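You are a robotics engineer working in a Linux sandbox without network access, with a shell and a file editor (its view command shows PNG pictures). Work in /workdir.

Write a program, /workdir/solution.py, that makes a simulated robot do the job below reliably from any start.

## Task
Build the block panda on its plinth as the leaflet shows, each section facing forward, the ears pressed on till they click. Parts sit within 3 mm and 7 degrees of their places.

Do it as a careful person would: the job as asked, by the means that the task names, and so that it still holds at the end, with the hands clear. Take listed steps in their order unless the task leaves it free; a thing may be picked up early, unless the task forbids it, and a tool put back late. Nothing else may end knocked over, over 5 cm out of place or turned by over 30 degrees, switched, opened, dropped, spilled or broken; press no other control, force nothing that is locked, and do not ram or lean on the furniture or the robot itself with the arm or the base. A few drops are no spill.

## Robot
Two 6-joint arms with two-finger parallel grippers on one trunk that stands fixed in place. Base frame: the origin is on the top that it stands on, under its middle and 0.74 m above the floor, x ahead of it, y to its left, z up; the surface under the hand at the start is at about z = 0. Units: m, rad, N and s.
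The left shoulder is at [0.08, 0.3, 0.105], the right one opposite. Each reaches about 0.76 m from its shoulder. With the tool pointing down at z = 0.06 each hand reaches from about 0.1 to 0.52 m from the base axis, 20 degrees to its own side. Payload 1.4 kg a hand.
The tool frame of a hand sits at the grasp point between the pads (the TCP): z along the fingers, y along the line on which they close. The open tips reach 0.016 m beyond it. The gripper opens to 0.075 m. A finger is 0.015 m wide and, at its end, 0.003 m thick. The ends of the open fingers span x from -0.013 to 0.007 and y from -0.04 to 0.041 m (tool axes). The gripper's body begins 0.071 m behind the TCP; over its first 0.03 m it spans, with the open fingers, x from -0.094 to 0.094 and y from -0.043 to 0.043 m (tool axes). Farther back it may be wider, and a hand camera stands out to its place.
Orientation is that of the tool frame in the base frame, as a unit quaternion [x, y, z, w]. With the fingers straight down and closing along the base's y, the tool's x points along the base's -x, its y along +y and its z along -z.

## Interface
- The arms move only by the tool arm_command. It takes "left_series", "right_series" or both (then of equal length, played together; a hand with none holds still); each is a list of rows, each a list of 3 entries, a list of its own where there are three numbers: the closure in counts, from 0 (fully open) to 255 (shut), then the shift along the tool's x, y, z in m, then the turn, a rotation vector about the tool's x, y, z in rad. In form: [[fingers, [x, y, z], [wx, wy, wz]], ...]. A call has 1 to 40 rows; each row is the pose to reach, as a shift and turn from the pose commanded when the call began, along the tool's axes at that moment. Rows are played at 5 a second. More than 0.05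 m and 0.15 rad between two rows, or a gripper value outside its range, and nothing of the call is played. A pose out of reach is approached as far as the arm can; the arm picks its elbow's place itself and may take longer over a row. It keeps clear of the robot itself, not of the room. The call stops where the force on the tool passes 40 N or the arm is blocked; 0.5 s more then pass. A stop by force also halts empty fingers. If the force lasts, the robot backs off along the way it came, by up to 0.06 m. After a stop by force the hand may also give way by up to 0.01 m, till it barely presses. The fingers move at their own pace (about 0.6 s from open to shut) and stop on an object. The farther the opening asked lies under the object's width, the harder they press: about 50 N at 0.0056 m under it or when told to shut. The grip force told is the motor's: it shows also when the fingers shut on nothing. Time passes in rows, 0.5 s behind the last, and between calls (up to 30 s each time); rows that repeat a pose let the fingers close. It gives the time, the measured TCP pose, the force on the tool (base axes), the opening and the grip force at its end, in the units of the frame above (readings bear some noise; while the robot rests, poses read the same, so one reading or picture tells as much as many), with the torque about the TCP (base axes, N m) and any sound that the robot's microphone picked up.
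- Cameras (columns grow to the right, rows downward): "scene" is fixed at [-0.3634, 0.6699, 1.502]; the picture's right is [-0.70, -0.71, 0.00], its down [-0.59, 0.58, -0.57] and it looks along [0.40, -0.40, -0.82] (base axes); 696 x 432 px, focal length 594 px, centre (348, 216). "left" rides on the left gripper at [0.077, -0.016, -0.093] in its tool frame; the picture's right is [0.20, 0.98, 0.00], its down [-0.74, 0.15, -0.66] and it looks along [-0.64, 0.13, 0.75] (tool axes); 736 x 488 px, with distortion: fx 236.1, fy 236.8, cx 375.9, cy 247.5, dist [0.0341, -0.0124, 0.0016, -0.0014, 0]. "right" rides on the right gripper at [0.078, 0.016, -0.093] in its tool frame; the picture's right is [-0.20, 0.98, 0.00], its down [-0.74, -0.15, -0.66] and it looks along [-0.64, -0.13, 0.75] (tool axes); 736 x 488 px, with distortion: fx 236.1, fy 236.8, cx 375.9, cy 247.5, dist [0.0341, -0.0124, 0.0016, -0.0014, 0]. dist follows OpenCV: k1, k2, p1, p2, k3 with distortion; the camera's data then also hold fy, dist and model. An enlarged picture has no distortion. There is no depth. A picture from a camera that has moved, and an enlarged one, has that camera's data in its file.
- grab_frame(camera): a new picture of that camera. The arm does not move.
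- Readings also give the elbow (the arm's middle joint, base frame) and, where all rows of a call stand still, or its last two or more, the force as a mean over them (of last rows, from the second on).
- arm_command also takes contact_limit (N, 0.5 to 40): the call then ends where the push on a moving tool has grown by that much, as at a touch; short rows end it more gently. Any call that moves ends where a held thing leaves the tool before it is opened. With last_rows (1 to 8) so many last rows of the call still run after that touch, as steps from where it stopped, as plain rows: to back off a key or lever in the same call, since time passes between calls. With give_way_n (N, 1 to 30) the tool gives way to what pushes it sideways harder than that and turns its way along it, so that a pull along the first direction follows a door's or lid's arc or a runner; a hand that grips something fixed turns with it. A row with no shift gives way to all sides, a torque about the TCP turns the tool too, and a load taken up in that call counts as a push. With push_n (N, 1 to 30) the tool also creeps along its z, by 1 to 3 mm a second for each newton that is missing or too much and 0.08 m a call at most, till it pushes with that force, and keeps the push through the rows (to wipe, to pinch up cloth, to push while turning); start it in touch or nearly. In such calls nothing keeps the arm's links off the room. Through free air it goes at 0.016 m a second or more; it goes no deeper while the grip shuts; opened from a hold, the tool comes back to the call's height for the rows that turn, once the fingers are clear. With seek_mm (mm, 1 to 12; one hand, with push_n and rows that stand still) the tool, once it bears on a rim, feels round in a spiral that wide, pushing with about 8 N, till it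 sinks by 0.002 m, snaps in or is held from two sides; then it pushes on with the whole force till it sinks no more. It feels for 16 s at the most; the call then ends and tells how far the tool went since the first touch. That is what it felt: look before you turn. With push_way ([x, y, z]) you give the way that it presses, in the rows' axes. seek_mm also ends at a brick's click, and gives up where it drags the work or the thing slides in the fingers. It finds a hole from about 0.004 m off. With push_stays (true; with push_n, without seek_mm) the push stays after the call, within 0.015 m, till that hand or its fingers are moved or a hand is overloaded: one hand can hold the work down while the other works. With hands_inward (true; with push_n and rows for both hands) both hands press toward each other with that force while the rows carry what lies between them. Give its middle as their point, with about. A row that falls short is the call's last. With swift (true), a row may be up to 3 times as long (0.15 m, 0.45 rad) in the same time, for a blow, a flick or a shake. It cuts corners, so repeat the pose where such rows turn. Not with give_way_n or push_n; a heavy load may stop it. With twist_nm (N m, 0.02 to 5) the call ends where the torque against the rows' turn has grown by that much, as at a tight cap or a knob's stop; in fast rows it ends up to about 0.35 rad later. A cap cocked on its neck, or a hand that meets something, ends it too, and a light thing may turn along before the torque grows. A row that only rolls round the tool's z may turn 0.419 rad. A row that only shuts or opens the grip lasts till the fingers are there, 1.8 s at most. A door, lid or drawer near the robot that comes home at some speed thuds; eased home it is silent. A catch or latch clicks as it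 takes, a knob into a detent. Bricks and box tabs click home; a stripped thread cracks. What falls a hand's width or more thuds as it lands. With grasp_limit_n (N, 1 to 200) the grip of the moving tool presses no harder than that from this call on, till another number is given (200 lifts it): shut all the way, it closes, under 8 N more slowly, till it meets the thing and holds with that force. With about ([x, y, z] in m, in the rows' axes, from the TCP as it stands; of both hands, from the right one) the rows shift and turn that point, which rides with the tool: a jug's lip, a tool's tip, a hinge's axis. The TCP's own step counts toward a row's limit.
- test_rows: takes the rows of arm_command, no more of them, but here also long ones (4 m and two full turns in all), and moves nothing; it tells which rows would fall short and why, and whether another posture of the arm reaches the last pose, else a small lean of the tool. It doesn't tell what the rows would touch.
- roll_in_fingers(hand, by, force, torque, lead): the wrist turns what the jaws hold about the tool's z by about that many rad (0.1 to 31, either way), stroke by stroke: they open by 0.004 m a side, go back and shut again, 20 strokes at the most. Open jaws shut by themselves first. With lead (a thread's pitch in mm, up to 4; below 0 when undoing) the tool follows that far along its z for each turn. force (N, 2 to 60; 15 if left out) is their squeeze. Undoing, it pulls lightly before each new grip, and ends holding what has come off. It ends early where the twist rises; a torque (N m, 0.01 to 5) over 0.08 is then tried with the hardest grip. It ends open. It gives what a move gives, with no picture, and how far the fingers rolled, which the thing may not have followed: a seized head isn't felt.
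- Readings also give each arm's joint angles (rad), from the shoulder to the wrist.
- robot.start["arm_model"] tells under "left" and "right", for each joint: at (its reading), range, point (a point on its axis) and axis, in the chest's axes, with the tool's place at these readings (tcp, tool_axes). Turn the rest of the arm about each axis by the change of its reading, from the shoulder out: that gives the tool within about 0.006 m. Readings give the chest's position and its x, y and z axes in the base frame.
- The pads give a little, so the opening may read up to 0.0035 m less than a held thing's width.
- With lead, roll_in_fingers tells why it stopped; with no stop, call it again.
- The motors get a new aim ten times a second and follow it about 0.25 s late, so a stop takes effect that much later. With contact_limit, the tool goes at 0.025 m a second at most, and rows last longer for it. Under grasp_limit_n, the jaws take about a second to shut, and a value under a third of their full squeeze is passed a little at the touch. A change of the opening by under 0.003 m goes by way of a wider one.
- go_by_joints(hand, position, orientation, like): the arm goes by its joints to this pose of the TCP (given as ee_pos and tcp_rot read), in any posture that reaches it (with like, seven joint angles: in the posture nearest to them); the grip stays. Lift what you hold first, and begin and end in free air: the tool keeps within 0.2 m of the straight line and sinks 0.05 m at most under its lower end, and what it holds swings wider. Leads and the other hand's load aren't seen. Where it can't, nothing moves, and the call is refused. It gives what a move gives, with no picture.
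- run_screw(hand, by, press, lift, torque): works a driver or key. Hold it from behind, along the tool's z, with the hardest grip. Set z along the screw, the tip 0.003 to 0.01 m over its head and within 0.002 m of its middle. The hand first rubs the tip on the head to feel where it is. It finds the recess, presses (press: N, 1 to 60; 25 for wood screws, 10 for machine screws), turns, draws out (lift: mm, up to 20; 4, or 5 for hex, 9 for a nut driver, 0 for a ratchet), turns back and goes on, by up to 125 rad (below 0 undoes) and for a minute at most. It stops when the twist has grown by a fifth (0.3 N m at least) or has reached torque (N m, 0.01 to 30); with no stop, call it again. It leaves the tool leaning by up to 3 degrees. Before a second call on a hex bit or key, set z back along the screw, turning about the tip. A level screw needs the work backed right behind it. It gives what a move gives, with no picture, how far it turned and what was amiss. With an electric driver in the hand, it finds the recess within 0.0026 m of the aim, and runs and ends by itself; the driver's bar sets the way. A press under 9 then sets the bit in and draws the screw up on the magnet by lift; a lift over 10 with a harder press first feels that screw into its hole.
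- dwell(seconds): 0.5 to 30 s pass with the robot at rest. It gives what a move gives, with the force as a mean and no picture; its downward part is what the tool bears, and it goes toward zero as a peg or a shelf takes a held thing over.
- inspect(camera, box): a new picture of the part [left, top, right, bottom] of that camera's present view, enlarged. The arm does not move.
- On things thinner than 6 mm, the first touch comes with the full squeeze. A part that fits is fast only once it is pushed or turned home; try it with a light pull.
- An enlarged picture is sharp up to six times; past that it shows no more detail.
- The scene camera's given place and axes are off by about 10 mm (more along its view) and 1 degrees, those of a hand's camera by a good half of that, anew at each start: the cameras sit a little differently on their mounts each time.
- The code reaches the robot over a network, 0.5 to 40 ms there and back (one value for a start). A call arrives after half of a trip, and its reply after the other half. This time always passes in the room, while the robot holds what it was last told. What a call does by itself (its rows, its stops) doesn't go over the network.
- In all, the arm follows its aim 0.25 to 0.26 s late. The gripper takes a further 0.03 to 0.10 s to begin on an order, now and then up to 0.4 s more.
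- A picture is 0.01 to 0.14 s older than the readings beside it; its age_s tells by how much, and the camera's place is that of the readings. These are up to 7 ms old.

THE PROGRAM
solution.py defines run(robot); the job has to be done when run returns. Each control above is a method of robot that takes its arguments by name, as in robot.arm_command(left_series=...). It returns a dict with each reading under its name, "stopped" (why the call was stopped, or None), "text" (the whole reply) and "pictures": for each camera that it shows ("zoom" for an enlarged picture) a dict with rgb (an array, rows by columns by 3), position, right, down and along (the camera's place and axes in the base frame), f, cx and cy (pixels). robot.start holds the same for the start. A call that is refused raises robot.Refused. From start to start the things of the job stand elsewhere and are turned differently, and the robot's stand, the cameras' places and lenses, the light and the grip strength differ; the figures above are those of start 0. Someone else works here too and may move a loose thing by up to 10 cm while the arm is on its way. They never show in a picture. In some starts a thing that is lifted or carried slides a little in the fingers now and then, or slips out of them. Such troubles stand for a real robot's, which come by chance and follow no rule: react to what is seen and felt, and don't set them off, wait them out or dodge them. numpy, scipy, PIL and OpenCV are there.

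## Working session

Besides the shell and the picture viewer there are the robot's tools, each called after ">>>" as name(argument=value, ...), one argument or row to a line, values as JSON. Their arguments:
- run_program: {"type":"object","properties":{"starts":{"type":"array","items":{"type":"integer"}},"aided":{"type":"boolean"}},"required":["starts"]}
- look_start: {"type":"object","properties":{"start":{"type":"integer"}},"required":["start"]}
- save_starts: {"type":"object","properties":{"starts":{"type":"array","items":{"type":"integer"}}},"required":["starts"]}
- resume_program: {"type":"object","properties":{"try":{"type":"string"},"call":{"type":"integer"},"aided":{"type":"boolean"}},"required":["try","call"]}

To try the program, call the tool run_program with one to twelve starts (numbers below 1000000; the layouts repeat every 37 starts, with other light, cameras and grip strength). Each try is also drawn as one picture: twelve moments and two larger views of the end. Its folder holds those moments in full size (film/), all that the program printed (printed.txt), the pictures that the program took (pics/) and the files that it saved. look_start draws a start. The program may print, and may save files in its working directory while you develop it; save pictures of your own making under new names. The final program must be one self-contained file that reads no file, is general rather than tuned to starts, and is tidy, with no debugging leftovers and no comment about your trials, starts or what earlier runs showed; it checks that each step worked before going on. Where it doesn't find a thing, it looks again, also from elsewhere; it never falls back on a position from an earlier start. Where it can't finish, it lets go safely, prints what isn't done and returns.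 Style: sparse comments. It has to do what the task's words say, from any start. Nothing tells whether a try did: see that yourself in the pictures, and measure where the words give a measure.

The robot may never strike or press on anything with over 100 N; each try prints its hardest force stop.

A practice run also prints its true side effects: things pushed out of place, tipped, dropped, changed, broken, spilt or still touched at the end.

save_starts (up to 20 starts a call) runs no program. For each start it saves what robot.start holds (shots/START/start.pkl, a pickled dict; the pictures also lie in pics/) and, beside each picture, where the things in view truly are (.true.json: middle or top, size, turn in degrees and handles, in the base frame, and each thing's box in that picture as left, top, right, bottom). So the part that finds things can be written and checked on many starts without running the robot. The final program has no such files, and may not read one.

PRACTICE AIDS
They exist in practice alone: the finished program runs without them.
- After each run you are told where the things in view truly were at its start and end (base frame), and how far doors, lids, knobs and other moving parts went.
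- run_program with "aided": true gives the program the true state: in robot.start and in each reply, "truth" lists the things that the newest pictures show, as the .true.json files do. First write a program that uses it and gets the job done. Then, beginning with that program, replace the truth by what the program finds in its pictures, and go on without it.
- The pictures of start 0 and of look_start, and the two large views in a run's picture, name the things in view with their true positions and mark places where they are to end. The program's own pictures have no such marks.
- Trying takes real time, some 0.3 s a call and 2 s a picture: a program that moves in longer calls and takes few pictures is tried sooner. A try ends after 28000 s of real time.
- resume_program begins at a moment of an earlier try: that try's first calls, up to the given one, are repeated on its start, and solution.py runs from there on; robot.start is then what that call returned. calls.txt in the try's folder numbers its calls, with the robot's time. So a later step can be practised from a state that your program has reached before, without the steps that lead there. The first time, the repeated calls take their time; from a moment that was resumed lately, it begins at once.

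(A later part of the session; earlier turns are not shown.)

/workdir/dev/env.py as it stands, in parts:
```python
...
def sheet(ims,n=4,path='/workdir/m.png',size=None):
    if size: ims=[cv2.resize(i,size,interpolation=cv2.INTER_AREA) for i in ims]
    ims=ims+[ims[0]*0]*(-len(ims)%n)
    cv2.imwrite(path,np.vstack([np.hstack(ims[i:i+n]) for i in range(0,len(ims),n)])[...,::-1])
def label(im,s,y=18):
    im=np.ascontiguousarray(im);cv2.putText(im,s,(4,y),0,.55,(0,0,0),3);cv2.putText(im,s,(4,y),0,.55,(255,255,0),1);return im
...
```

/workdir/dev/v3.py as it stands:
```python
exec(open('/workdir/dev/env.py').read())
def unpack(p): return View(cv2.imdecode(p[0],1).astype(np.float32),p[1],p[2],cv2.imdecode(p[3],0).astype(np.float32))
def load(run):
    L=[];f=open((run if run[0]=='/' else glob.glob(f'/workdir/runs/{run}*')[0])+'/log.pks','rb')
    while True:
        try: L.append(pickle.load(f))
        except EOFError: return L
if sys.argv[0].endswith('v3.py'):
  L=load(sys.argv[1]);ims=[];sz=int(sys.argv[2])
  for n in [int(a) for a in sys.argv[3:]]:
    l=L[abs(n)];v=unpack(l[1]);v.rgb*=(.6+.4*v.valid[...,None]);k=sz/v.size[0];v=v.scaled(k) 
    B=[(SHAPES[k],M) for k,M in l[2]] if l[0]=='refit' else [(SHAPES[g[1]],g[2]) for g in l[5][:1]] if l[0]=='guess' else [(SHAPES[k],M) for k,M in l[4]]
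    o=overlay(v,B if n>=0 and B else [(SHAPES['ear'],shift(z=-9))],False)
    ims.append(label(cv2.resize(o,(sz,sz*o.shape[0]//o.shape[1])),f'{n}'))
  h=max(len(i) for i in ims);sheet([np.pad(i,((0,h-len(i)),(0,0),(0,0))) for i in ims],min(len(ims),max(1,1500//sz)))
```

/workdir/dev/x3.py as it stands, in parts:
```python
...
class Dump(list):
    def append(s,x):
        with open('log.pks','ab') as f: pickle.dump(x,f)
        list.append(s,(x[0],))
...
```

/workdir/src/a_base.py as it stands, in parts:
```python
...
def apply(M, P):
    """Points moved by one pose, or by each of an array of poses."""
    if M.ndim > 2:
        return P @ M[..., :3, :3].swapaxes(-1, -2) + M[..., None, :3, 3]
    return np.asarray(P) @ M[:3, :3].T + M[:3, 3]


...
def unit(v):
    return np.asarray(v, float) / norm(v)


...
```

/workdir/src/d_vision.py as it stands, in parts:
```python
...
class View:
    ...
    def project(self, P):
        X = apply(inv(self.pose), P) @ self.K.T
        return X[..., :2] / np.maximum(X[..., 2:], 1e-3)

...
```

View /workdir/m.png

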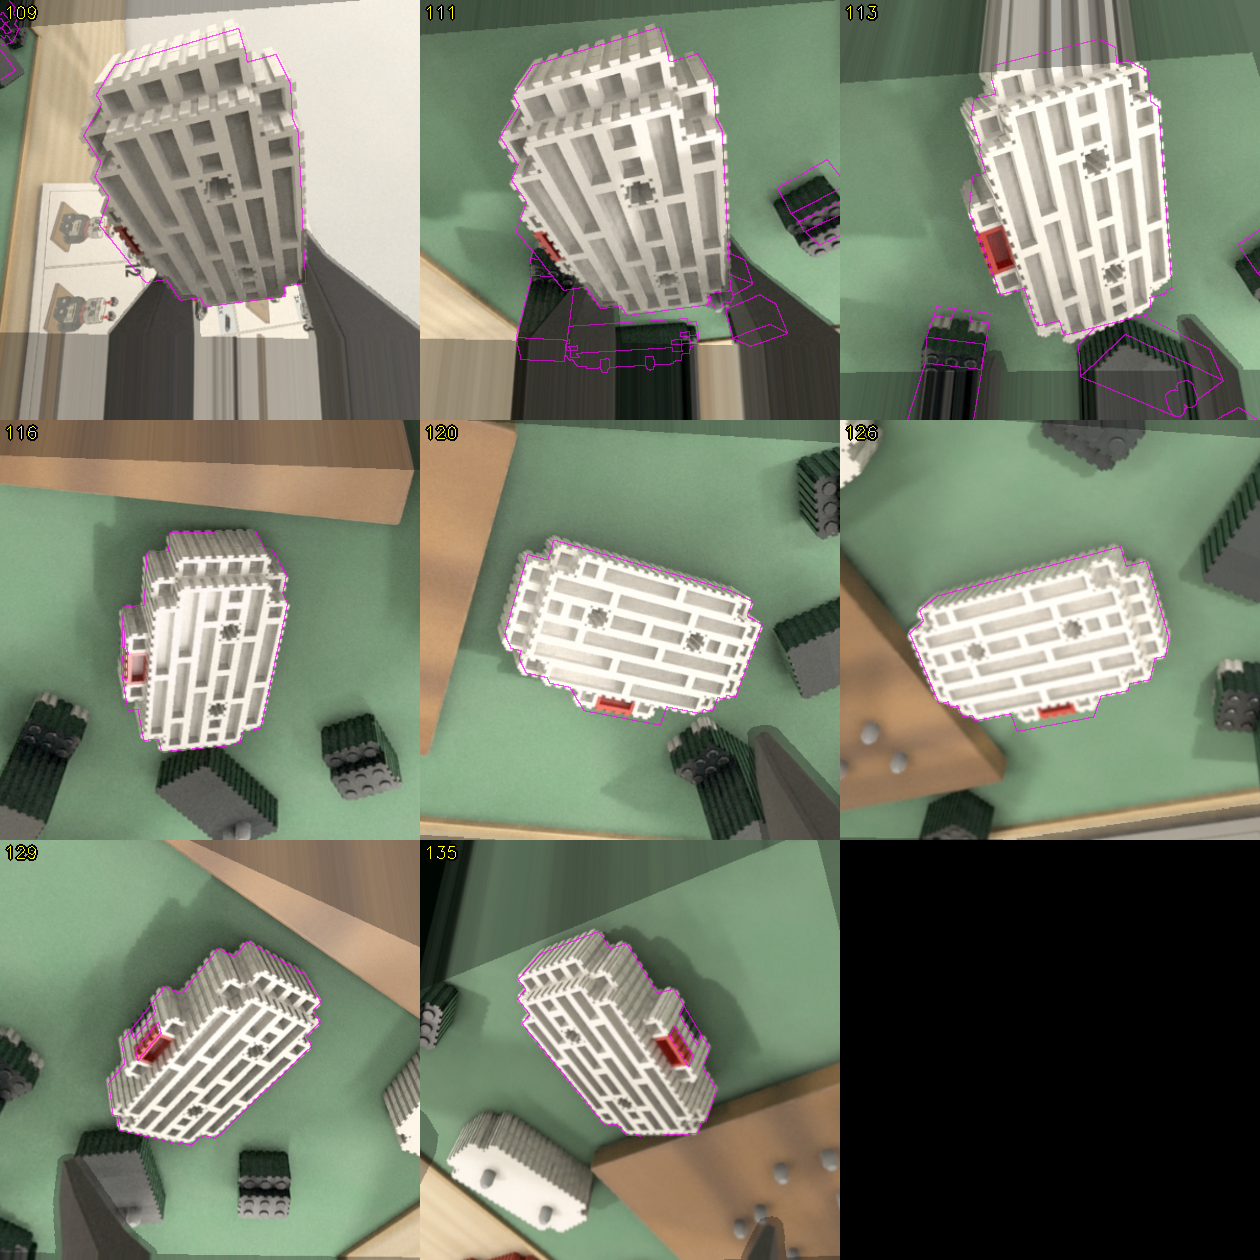

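```bash
cd /workdir; cat > dev/v6.py <<'E'
exec(open('/workdir/dev/v3.py').read().split("if sys.argv")[0])
best={}
for run in sys.argv[1:]:
    for n,l in enumerate(load(run)):
        if l[0]=='refit': k,M=l[2][0]
        elif l[0]=='guess' and l[5] and l[5][0][3][2]>.2: k,M=l[5][0][1:3]
        else: continue
        c=apply(M,SHAPES[k].middle);e=l[1][2][:3,3]-c;s=-unit(e)@M[:3,2]
        if k!='plinth' and s>best.get(k,(.3,))[0]: best[k]=(s,l[1],M,run,n)
ims=[]
for k,(s,p,M,run,n) in best.items():
    v=unpack(p);x,y=np.meshgrid(np.linspace(-.07,.07,700),np.linspace(-.035,.035,350));uv=v.project(apply(M,np.stack([x,y,0*x],-1))).astype(np.float32)
    im=cv2.remap(v.rgb,uv[...,0],uv[...,1],cv2.INTER_CUBIC).clip(0,255);im=((im/255)**(.5 if k in KINDS_OF[BLACK] else 1)*255).astype(np.uint8)
    for i in range(-8,9): im[:8,350+i*40]=(255,0,255)
    for j in range(-4,5): im[175+j*40,:8]=(255,0,255)
    ims.append(label(im,f'{k} {s:.2f} {run} {n}',30))
sheet(ims,2)
E
python dev/v6.py 024_start3 024_start7 024_start18 024_start19 2>&1 | head
```

```text
(no output)
```

View /workdir/m.png

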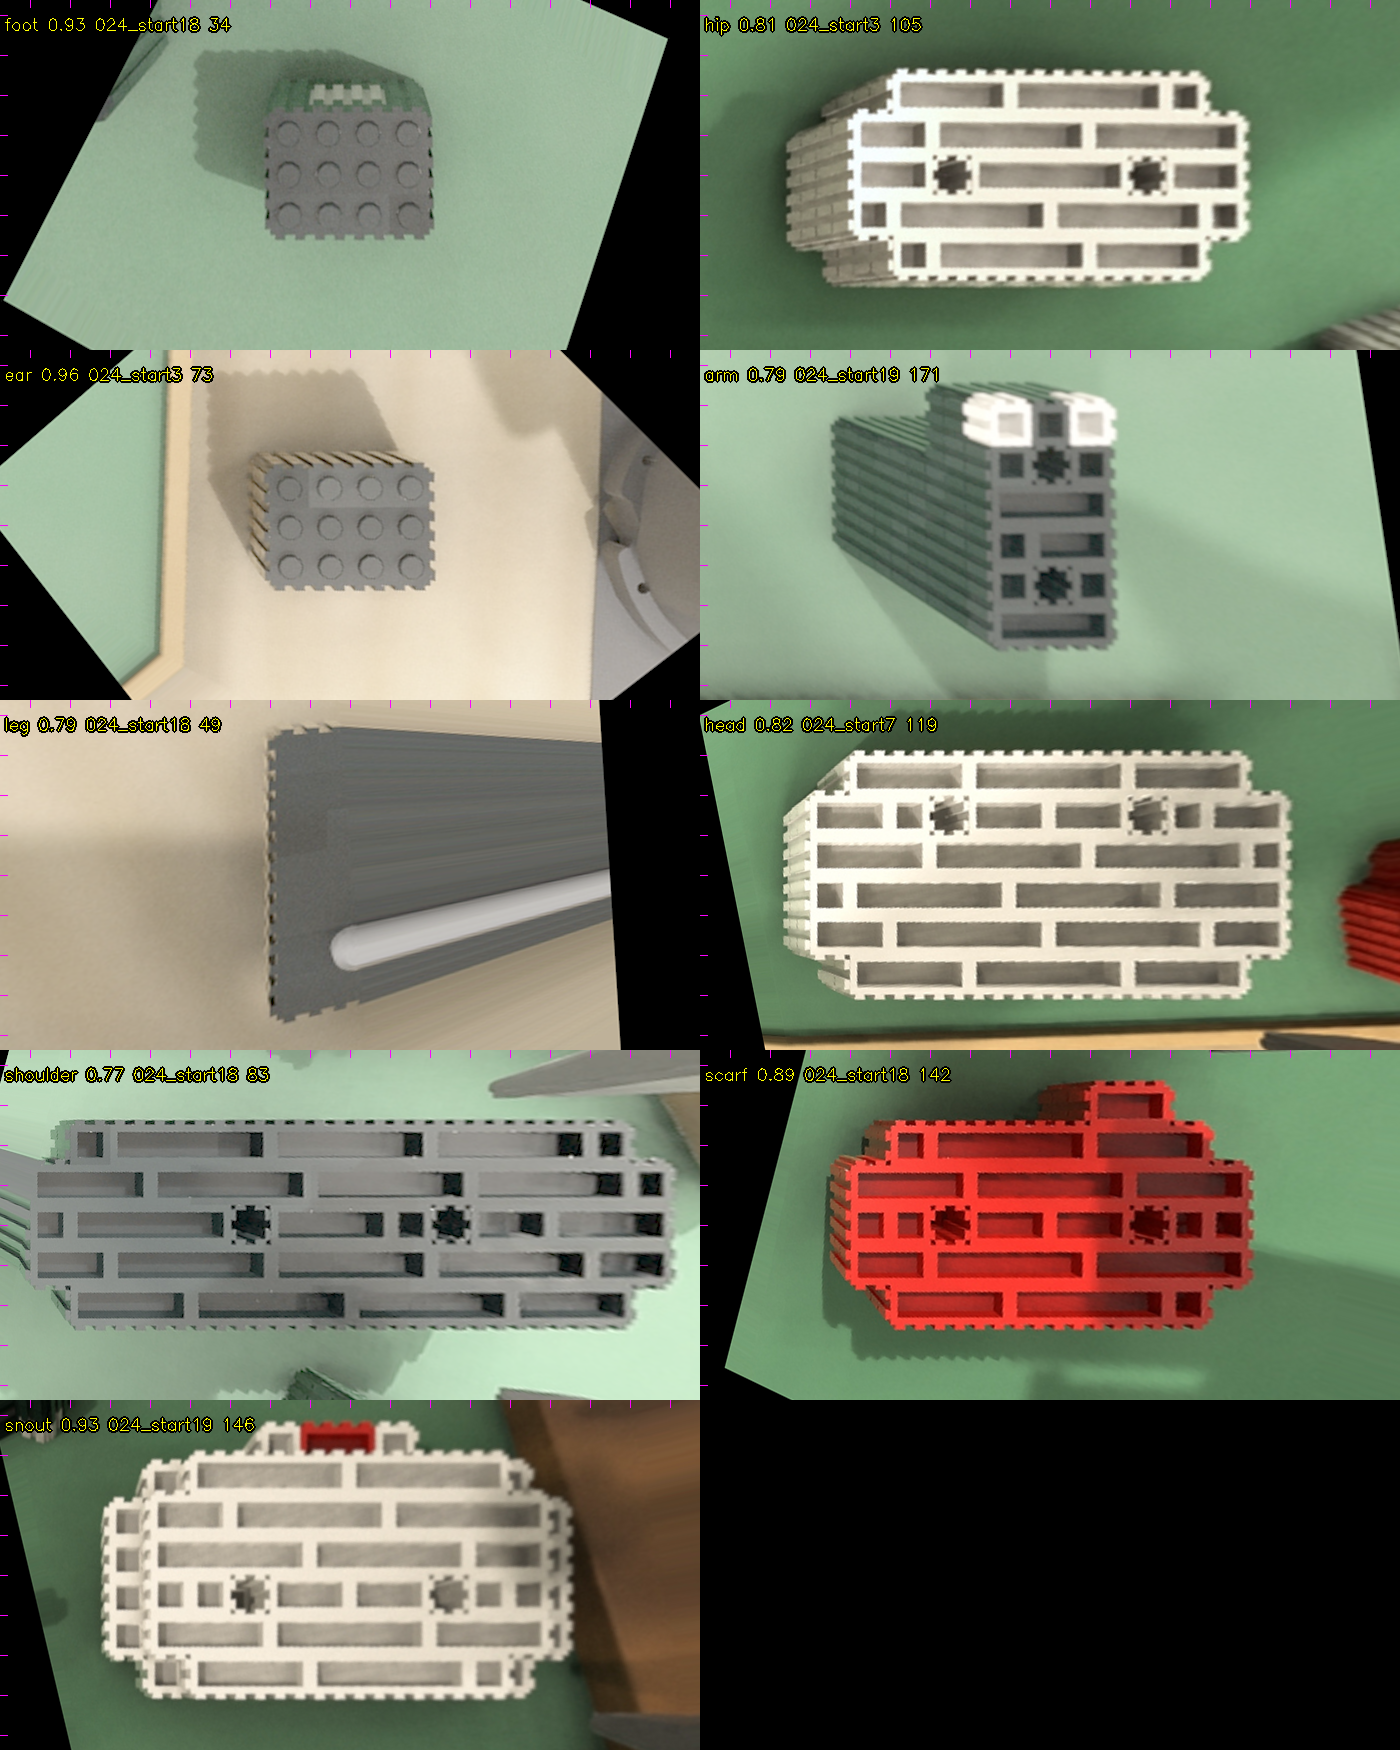

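```bash
cd /workdir; sed -n '/^class Drawing/,/^def match/p' src/d_vision.py; grep -n UNDERSIDE src/*.py
```

```text
class Drawing:
    """Bodies, given as (shape, pose), as the view would show them; face 0 is the background."""

    def __init__(self, view, bodies, fine, over=1):
        K = np.array([[over, 0, (over - 1) / 2], [0, over, (over - 1) / 2], [0, 0, 1]]) @ view.K
        size = np.array(view.size) * over
        self.face = np.zeros(size[::-1], np.int32)
        eye, to_camera = view.pose[:3, 3], inv(view.pose)
        planes, body, group, colour, kind = [[[0, 0, 1e-3]]], [[-1]], [[0]], [[OTHER]], [[0]]
        faces = groups = 1
        for b in far_to_near(bodies, eye):
            shape, pose = bodies[b]
            m, e, M = shape.detail[fine], apply(inv(pose), eye), to_camera @ pose
            reach = ((m['quads'][:, 0] - e) * m['normal']).sum(1)
            front = np.flatnonzero(reach < -1e-5)
            X = apply(M, m['quads'][front]) @ K.T
            uv = np.clip(X[..., :2] / np.maximum(X[..., 2:], 1e-3), -2e4, 2e4)
            keep = (X[..., 2].min(1) > 4 * MM) & (uv.max(1) > 0).all(1) & (uv.min(1) < size).all(1)
            front, uv = front[keep], uv[keep]
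            away = m['anchor'][front] - e
            order = np.lexsort((norm(m['quads'][front].mean(1)[:, :2] - e[:2]), np.round(abs(away[:, 2]), 6),
                                np.round(norm(away[:, :2]), 6)))[::-1]
            front = front[order]
            for n, quad in enumerate(np.round(uv[order] * 16).astype(np.int32), faces):
                cv2.fillConvexPoly(self.face, quad, n, cv2.LINE_8, 4)
            planes.append(m['normal'][front] @ M[:3, :3].T @ np.linalg.inv(view.K) / reach[front, None])
            body.append(np.full(len(front), b))
            group.append(m['group'][front] + groups)
            colour.append(m['colour'])
            kind.append(m['kind'])
            faces, groups = faces + len(front), groups + len(m['colour'])
        self.planes, self.body, self.group, self.colour, self.kind = map(
            np.concatenate, (planes, body, group, colour, kind))


def far_to_near(bodies, eye):
    """An order of drawing, from the plane that parts each two bodies best."""
    n = len(bodies)
    hides = np.zeros((n, n), bool)
    if n > 1:
        points = np.array([apply(M, corners(s.lo, s.hi)) for s, M in bodies])
        aim = points.mean(1) - eye
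        wide = np.array([s.radius + PEG_HEIGHT for s, _ in bodies]) / norm(aim)
        aim /= norm(aim)[:, None]
        near = np.arccos(np.clip(aim @ aim.T, -1, 1)) < wide[:, None] + wide
        for a, b in zip(*np.nonzero(np.triu(near, 1))):
            axes = np.c_[bodies[a][1][:3, :3], bodies[b][1][:3, :3]]
            axes = np.c_[axes, -axes]
            end, start = (points[a] @ axes).max(0), (points[b] @ axes).min(0)
            k = np.argmax(start - end)
            if eye @ axes[:, k] > (start[k] + end[k]) / 2:
                hides[b, a] = True
            else:
                hides[a, b] = True
    order, left = [], list(range(n))
    while left:
        order.append(min(left, key=lambda i: hides[i, left].sum()))
        left.remove(order[-1])
    return order


OPPONENT = np.array([[.33, .34, .33], [1., -1., 0.], [.35, .35, -.7]], np.float32)


def smooth(image, sigma):
    return cv2.GaussianBlur(image, (0, 0), sigma)


def grown(mask, radius):
    disc = cv2.getStructuringElement(cv2.MORPH_ELLIPSE, (2 * int(round(radius)) + 1,) * 2)
    return cv2.dilate(mask.astype(np.uint8), disc) > 0


def local_colours(image, group, weight, count, tile):
    """For each tile and group of faces, the mean colour which that group has around the tile."""
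    h, w = group.shape
    ny, nx = h // tile + 1, w // tile + 1
    index = ((np.arange(h) // tile)[:, None] * nx + np.arange(w) // tile) * count + group
    sums = np.stack([np.bincount(index.ravel(), (weight * c).ravel(), ny * nx * count)
                     for c in (*cv2.split(image), 1)], -1).astype(np.float32).reshape(ny, nx, count * 4)
    total = 0
    for sigma, share in ((.8, 1), (2.5, 3e-3), (30, 1e-5)):
        A, B = [np.exp(-.5 * ((np.arange(n)[:, None] - np.arange(n)) / sigma) ** 2).astype(np.float32) for n in (ny, nx)]
        total = total + share * (B @ (A @ sums.reshape(ny, -1)).reshape(sums.shape))
    total = total.reshape(-1, 4)
    return total[:, :3] / (total[:, 3:] + 1e-12), index - group


class Template:
    """The drawn edges of each moving set of bodies, coloured from the picture itself."""

    def __init__(self, view, bodies, sets, blur, fine, by_class=False):
        over = 2
        d = Drawing(view, bodies, fine, over)
        face = d.face[::over, ::over]
        group = d.group[face]
        disc = cv2.getStructuringElement(cv2.MORPH_ELLIPSE, (2 * int(1.3 * blur + .5) + 1,) * 2)
        small = group.astype(np.uint16)
        edge = cv2.dilate(small, disc) != cv2.erode(small, disc)
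        if by_class:
            image = classify(view.rgb) @ CLASS_FEATURES
            table = CLASS_FEATURES[d.colour]
            drawn = table[d.group][d.face]
        else:
            image = view.rgb.astype(np.float32) @ OPPONENT.T
            used, index = np.unique(d.group, return_inverse=True)
            weight = view.valid * np.where(edge, .03, 1).astype(np.float32)
            table, base = local_colours(image, index[face], weight, len(used), max(12, int(5 * blur)))
            drawn = table[np.repeat(np.repeat(base, over, 0), over, 1) + index[d.face]]
        drawn = smooth(cv2.resize(drawn, view.size, interpolation=cv2.INTER_AREA), np.hypot(blur, .7))
        self.image = smooth(image, blur)
        self.noise = smooth(((self.image - drawn) ** 2).sum(2), 2 * blur + 2)
        self.drawn, self.body, self.kind = drawn, d.body[face], d.kind[group]

        # An edge moves with the nearest surface beside it.
        v, u = np.nonzero(edge & (smooth(view.valid, blur + 1) > .97))
        step = max(1, int(blur))
        keep = (u + 3 * v) % (step * step) == 0
        u, v = u[keep], v[keep]
        r = len(disc) // 2
        around = np.array([(0, 0)] + [(round(r * np.cos(a)), round(r * np.sin(a))) for a in np.arange(8) * np.pi / 4])
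        uu, vv = np.clip(u + around[:, :1], 0, view.size[0] - 1), np.clip(v + around[:, 1:], 0, view.size[1] - 1)
        faces = face[vv, uu]
        plane = d.planes[faces]
        nearness = plane[..., 0] * uu + plane[..., 1] * vv + plane[..., 2]
        best = nearness.argmax(0), np.arange(len(u))
        owner = d.body[faces[best]]
        points = view.pose[:3, 3] + view.rays(np.c_[u, v]) / nearness[best][:, None]
        slope = np.stack([cv2.Sobel(drawn, cv2.CV_32F, 1 - k, k, scale=1 / 8)[v, u] for k in (0, 1)], -1)
        self.view, self.parts = view, []
        for members in sets:
            k = np.isin(owner, members)
            self.parts.append((points[k], drawn[v[k], u[k]], slope[k], self.noise[v[k], u[k]]))
        self.share = step * step / (4 * np.pi * (blur ** 2 + 2))
        self.floor = (.15 if by_class else 3.) ** 2

    def equations(self, n, motion, pivot):
        """Normal equations for a further nudge of set n, which has made that motion since it was drawn."""
        points, drawn, slope, noise = self.parts[n]
        if len(points) < 10:
            return np.zeros((6, 6)), np.zeros(6)
        view, points = self.view, apply(motion, points)
        uv = view.project(points).astype(np.float32)
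        error = sample(self.image, uv) - drawn
        weight = self.share / (self.floor + .7 * noise + .3 * (error ** 2).sum(1))
        depth = (points - view.pose[:3, 3]) @ view.pose[:3, 2]
        P = view.K @ view.pose[:3, :3].T
        J = (P[:2] - uv[:, :, None] * P[2]) / depth[:, None, None]
        J = slope @ np.concatenate([J, np.cross((points - pivot)[:, None], J)], 2)
        J, weight = J.reshape(-1, 6), np.repeat(weight, 3)
        return (J.T * weight) @ J, -(J.T * weight) @ error.ravel()


def sample(image, uv):
    n = len(uv)
    grid = np.resize(uv, (n // 512 + 1, 512, 2))
    return cv2.remap(image, grid, None, cv2.INTER_LINEAR, borderMode=cv2.BORDER_REPLICATE).reshape(-1, 3)[:n]


# Colour class, weight, then the means, spreads and correlations of (brightness, red over green, green over blue).
COLOUR_MODEL = np.array([
    [WHITE, .27, 4.43, .025, .141, .33, .040, .031, .12, -.35, .02],
    [WHITE, .72, 5.25, .033, .082, .24, .020, .029, -.31, -.54, .38],
    [BLACK, .41, 3.03, -.260, .255, .36, .107, .088, .10, -.06, -.71],
    [BLACK, .14, 3.46, .106, .259, .40, .065, .085, -.15, -.30, .66],
    [BLACK, .45, 4.00, -.014, .072, .34, .033, .027, .38, -.11, -.12],
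    [RED, .12, 3.60, 1.07, .325, .33, .268, .071, .02, -.29, -.16],
    [RED, .18, 4.50, .923, .118, .29, .235, .035, -.70, -.53, .60],
    [YELLOW, .10, 4.37, .303, 1.54, .38, .045, .514, -.62, -.40, .60],
    [GREY, .15, 4.55, .048, .070, .35, .043, .036, -.30, -.40, .63],
    [BROWN, .15, 3.81, .130, .418, .42, .135, .093, .08, -.40, .49],
    [BROWN, .85, 4.50, .296, .351, .22, .037, .062, .09, .12, .78],
    [MAT, .03, 3.91, -.249, .299, .24, .032, .029, .18, -.05, -.28],
    [MAT, 1.95, 4.50, -.291, .305, .25, .023, .020, -.20, .11, -.47],
    [WOOD, 1.95, 5.02, .129, .258, .23, .017, .026, -.20, -.29, .22],
    [WOOD, .05, 5.42, .051, .221, .14, .039, .038, -.50, -.04, .23],
    [OTHER, .3, 4.8, 0, .2, 1.2, .8, .8, 0, 0, 0]])
CLASS_FEATURES = np.array([[1, 0, 0], [0, 1, 0], [0, 0, 1], [.3, -.5, .5], [.6, .4, 0], [0, 0, -1],
                           [0, 0, 0], [0, 0, 0], [0, 0, 0]], np.float32)
# Which classes a face of each colour may show as, what with glare and reflections.
LOOKS_LIKE = np.array([[1, .08, 0, 0, .8, 0, 0, 0, .1], [.2, 1, 0, 0, .8, .05, 0, 0, .1], [.05, .05, 1, 0, .05, .1, 0, 0, .5],
                       [.05, 0, 0, 1, .05, .2, 0, .1, .5], [1, .6, .1, 0, 1, .05, 0, 0, .1], [.05, .1, 0, 0, .1, 1, 0, .05, .1]],
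                      np.float32)


def colour_features(rgb):
    r, g, b = cv2.split(np.log(rgb.astype(np.float32) + 8))
    return np.stack([(r + g + b) / 3, r - g, g - b], -1)


def quadratic_terms(x):
    return np.concatenate([x, x * x, x * np.roll(x, 1, -1), np.ones_like(x[..., :1])], -1)


def colour_weights():
    rows = []
    for _, weight, *mean, s0, s1, s2, r01, r02, r12 in COLOUR_MODEL:
        A = np.linalg.inv(np.outer([s0, s1, s2], [s0, s1, s2]) * [[1, r01, r02], [r01, 1, r12], [r02, r12, 1]])
        rows.append([*A @ mean, *-np.diag(A) / 2, -A[0, 2], -A[0, 1], -A[1, 2],
                     np.log(weight * np.linalg.det(A) ** .5) - mean @ A @ mean / 2])
    return np.float32(rows).T, np.eye(9, dtype=np.float32)[COLOUR_MODEL[:, 0].astype(int)]


COLOUR_WEIGHTS, COLOUR_CLASS = colour_weights()


def classify(rgb):
    """For each pixel, how likely each colour class is."""
    x = quadratic_terms(colour_features(rgb).reshape(-1, 3))
    p = np.exp(np.maximum(x @ COLOUR_WEIGHTS, -40)) @ COLOUR_CLASS
    return (p / p.sum(1, keepdims=True)).reshape(*rgb.shape[:2], 9)


def colour_cast(view):
    """The gains that give the mat and the table top their usual hues."""
    x = colour_features(smooth(view.rgb, 1))[view.valid > .9]
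    shifts = [np.zeros((1, 3))]
    for usual, within in (((4.5, -.291, .305), (.5, .09, .15)), ((5.05, .129, .258), (.4, .06, .1))):
        shifts.append((x - usual)[(abs(x - usual) < within).all(1)])
    _, red, blue = np.median(np.concatenate(shifts), 0)
    return np.exp([-red, 0, blue])


def spread(shift_mm, turn_deg):
    """The information matrix of a pose known to within these amounts."""
    return np.diag(1 / np.r_[np.broadcast_to(shift_mm, 3) * MM, np.broadcast_to(turn_deg, 3) * DEG] ** 2)


class Rigid:
    """Bodies that move as one, with a belief about their common pose."""

    def __init__(self, pose, bodies, belief):
        self.pose = self.expected = pose
        self.bodies, self.belief = bodies, belief
        self.seen = np.zeros((6, 6))

    def placed(self):
        return [(shape, self.pose @ M) for shape, M in self.bodies]


def apart(A, B):
    d = offset(A, B)
    return norm(d[:3]) + .03 * norm(d[3:])


def align(view, rigids, fixed, stages):
    """Moves the rigids till their drawing fits the picture. A stage is (scale, blur, fine, by class, most rounds)."""
    ends = np.cumsum([len(r.bodies) for r in rigids])
    sets = [range(e - len(r.bodies), e) for r, e in zip(rigids, ends)]
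    for scale, blur, fine, by_class, rounds in stages:
        scaled = view if scale == 1 else view.scaled(scale)
        for _ in range(rounds):
            drawn = [r.pose for r in rigids]
            template = Template(scaled, [b for r in rigids for b in r.placed()] + fixed, sets, blur, fine, by_class)
            for n, r in enumerate(rigids):
                for _ in range(6):
                    r.seen, pull = template.equations(n, r.pose @ inv(drawn[n]), r.pose[:3, 3])
                    step = np.linalg.solve(r.seen + r.belief, pull - r.belief @ offset(r.expected, r.pose))
                    r.pose = nudge(r.pose, step)
                    if norm(step[:3]) + .05 * norm(step[3:]) < .03 * MM:
                        break
            if all(apart(r.pose, pose) < .15 * MM * blur / scale for r, pose in zip(rigids, drawn)):
                break


def align_jointly(views, rigids, bases):
    """Moves the cameras and the rigids, of one body each, till the drawings fit all the pictures.
    A rigid's belief is about its pose on its base; one that has no base stays where it is."""
    size = 6 * (len(rigids) + len(views))
    columns = np.arange(size).reshape(-1, 6)
    for blur in [2.5] * 3 + [1.5] * 4 + [1] * 5:
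        H, g = np.diag(np.full(size, 1e3)), np.zeros(size)

        def add(a, b, J, weight, pull):
            k = np.r_[columns[a], columns[b]]
            H[np.ix_(k, k)] += J.T @ weight @ J
            g[k] += J.T @ pull

        for n, (r, b) in enumerate(zip(rigids, bases)):
            if b is None:
                H[columns[n], columns[n]] += 1e14
            else:
                base = rigids[b]
                way = offset(r.pose, base.pose @ inv(base.expected) @ r.expected)
                add(n, b, np.c_[np.eye(6), -lever(r.pose[:3, 3] - base.pose[:3, 3])], r.belief, r.belief @ way)
        for v, view in enumerate(views, len(rigids)):
            template = Template(view, [r.placed()[0] for r in rigids], range(len(rigids)), blur, True)
            for n, r in enumerate(rigids):
                seen, pull = template.equations(n, HERE, r.pose[:3, 3])
                add(n, v, np.c_[np.eye(6), lever(r.pose[:3, 3])], seen / 10, pull / 10)
        steps = np.linalg.solve(H, g).reshape(-1, 6)
        for r, step in zip(rigids, steps):
            r.pose = nudge(r.pose, step)
        for view, step in zip(views, steps[len(rigids):]):
            view.pose = inv(nudge(HERE, step)) @ view.pose


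COARSE = [(.25, 2, False, True, 1), (.25, 1.5, False, False, 1)]
ROUGH = [(.25, 1, False, False, 3)]
MIDDLE = [(.5, 1.5, True, False, 2), (.5, 1, True, False, 3)]
FINE = [(1, 1.5, True, False, 2), (1, 1, True, False, 3)]


def gains(view, others=()):
    """For each pixel and paint, the evidence that it shows that paint rather than bare ground or one of the others."""
    p = classify(smooth(view.rgb, .6))
    paint = p @ LOOKS_LIKE.T
    ground = p[..., MAT] + p[..., WOOD]
    if others:
        d = Drawing(view, others, False)
        colour = d.colour[d.group[d.face]]
        for c in np.unique(colour[colour <= BROWN]):
            ground = np.where(grown(colour == c, 1), np.maximum(ground, paint[..., c] * .3), ground)
    return np.log((paint + .08) / (ground[..., None] + .08)) * view.valid[..., None]


def slide(view, gain, bodies, reach):
    """The best score of the drawn bodies within so many pixels of their place, and the shift that has it."""
    d = Drawing(view, bodies, False)
    colour = d.colour[d.group[d.face]]
    x, y, w, h = cv2.boundingRect((colour <= BROWN).astype(np.uint8))
    if not w:
        return -np.inf, np.zeros(2)
    score = 0
    for c in np.unique(colour[colour <= BROWN]):
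        field = cv2.copyMakeBorder(gain[..., c], *[reach] * 4, cv2.BORDER_CONSTANT)[y:y + h + 2 * reach, x:x + w + 2 * reach]
        score = score + cv2.matchTemplate(field, np.float32(colour[y:y + h, x:x + w] == c), cv2.TM_CCORR)
    u = np.arange(-reach, reach + 1)
    _, best, _, at = cv2.minMaxLoc(np.float32(score - .02 * np.hypot(u, u[:, None])))
    return best, np.array(at) - reach


Match = collections.namedtuple('Match', 'seen colour edges gain misfit')


def match(view, bodies, others=()):
src/b_parts.py:10:UNDERSIDE = 1  # the kind of face whose hollows are not modelled
src/b_parts.py:79:            shape.add(np.c_[ring[::-1], [z0] * 4], colour, UNDERSIDE, (x, y, z))
src/b_parts.py:98:                shape.add(np.c_[tooth[::-1], [z0] * 4], colour, UNDERSIDE, at, True)
src/d_vision.py:408:    near = grown(shown, 4) & grown(t.kind != UNDERSIDE, 2)
```

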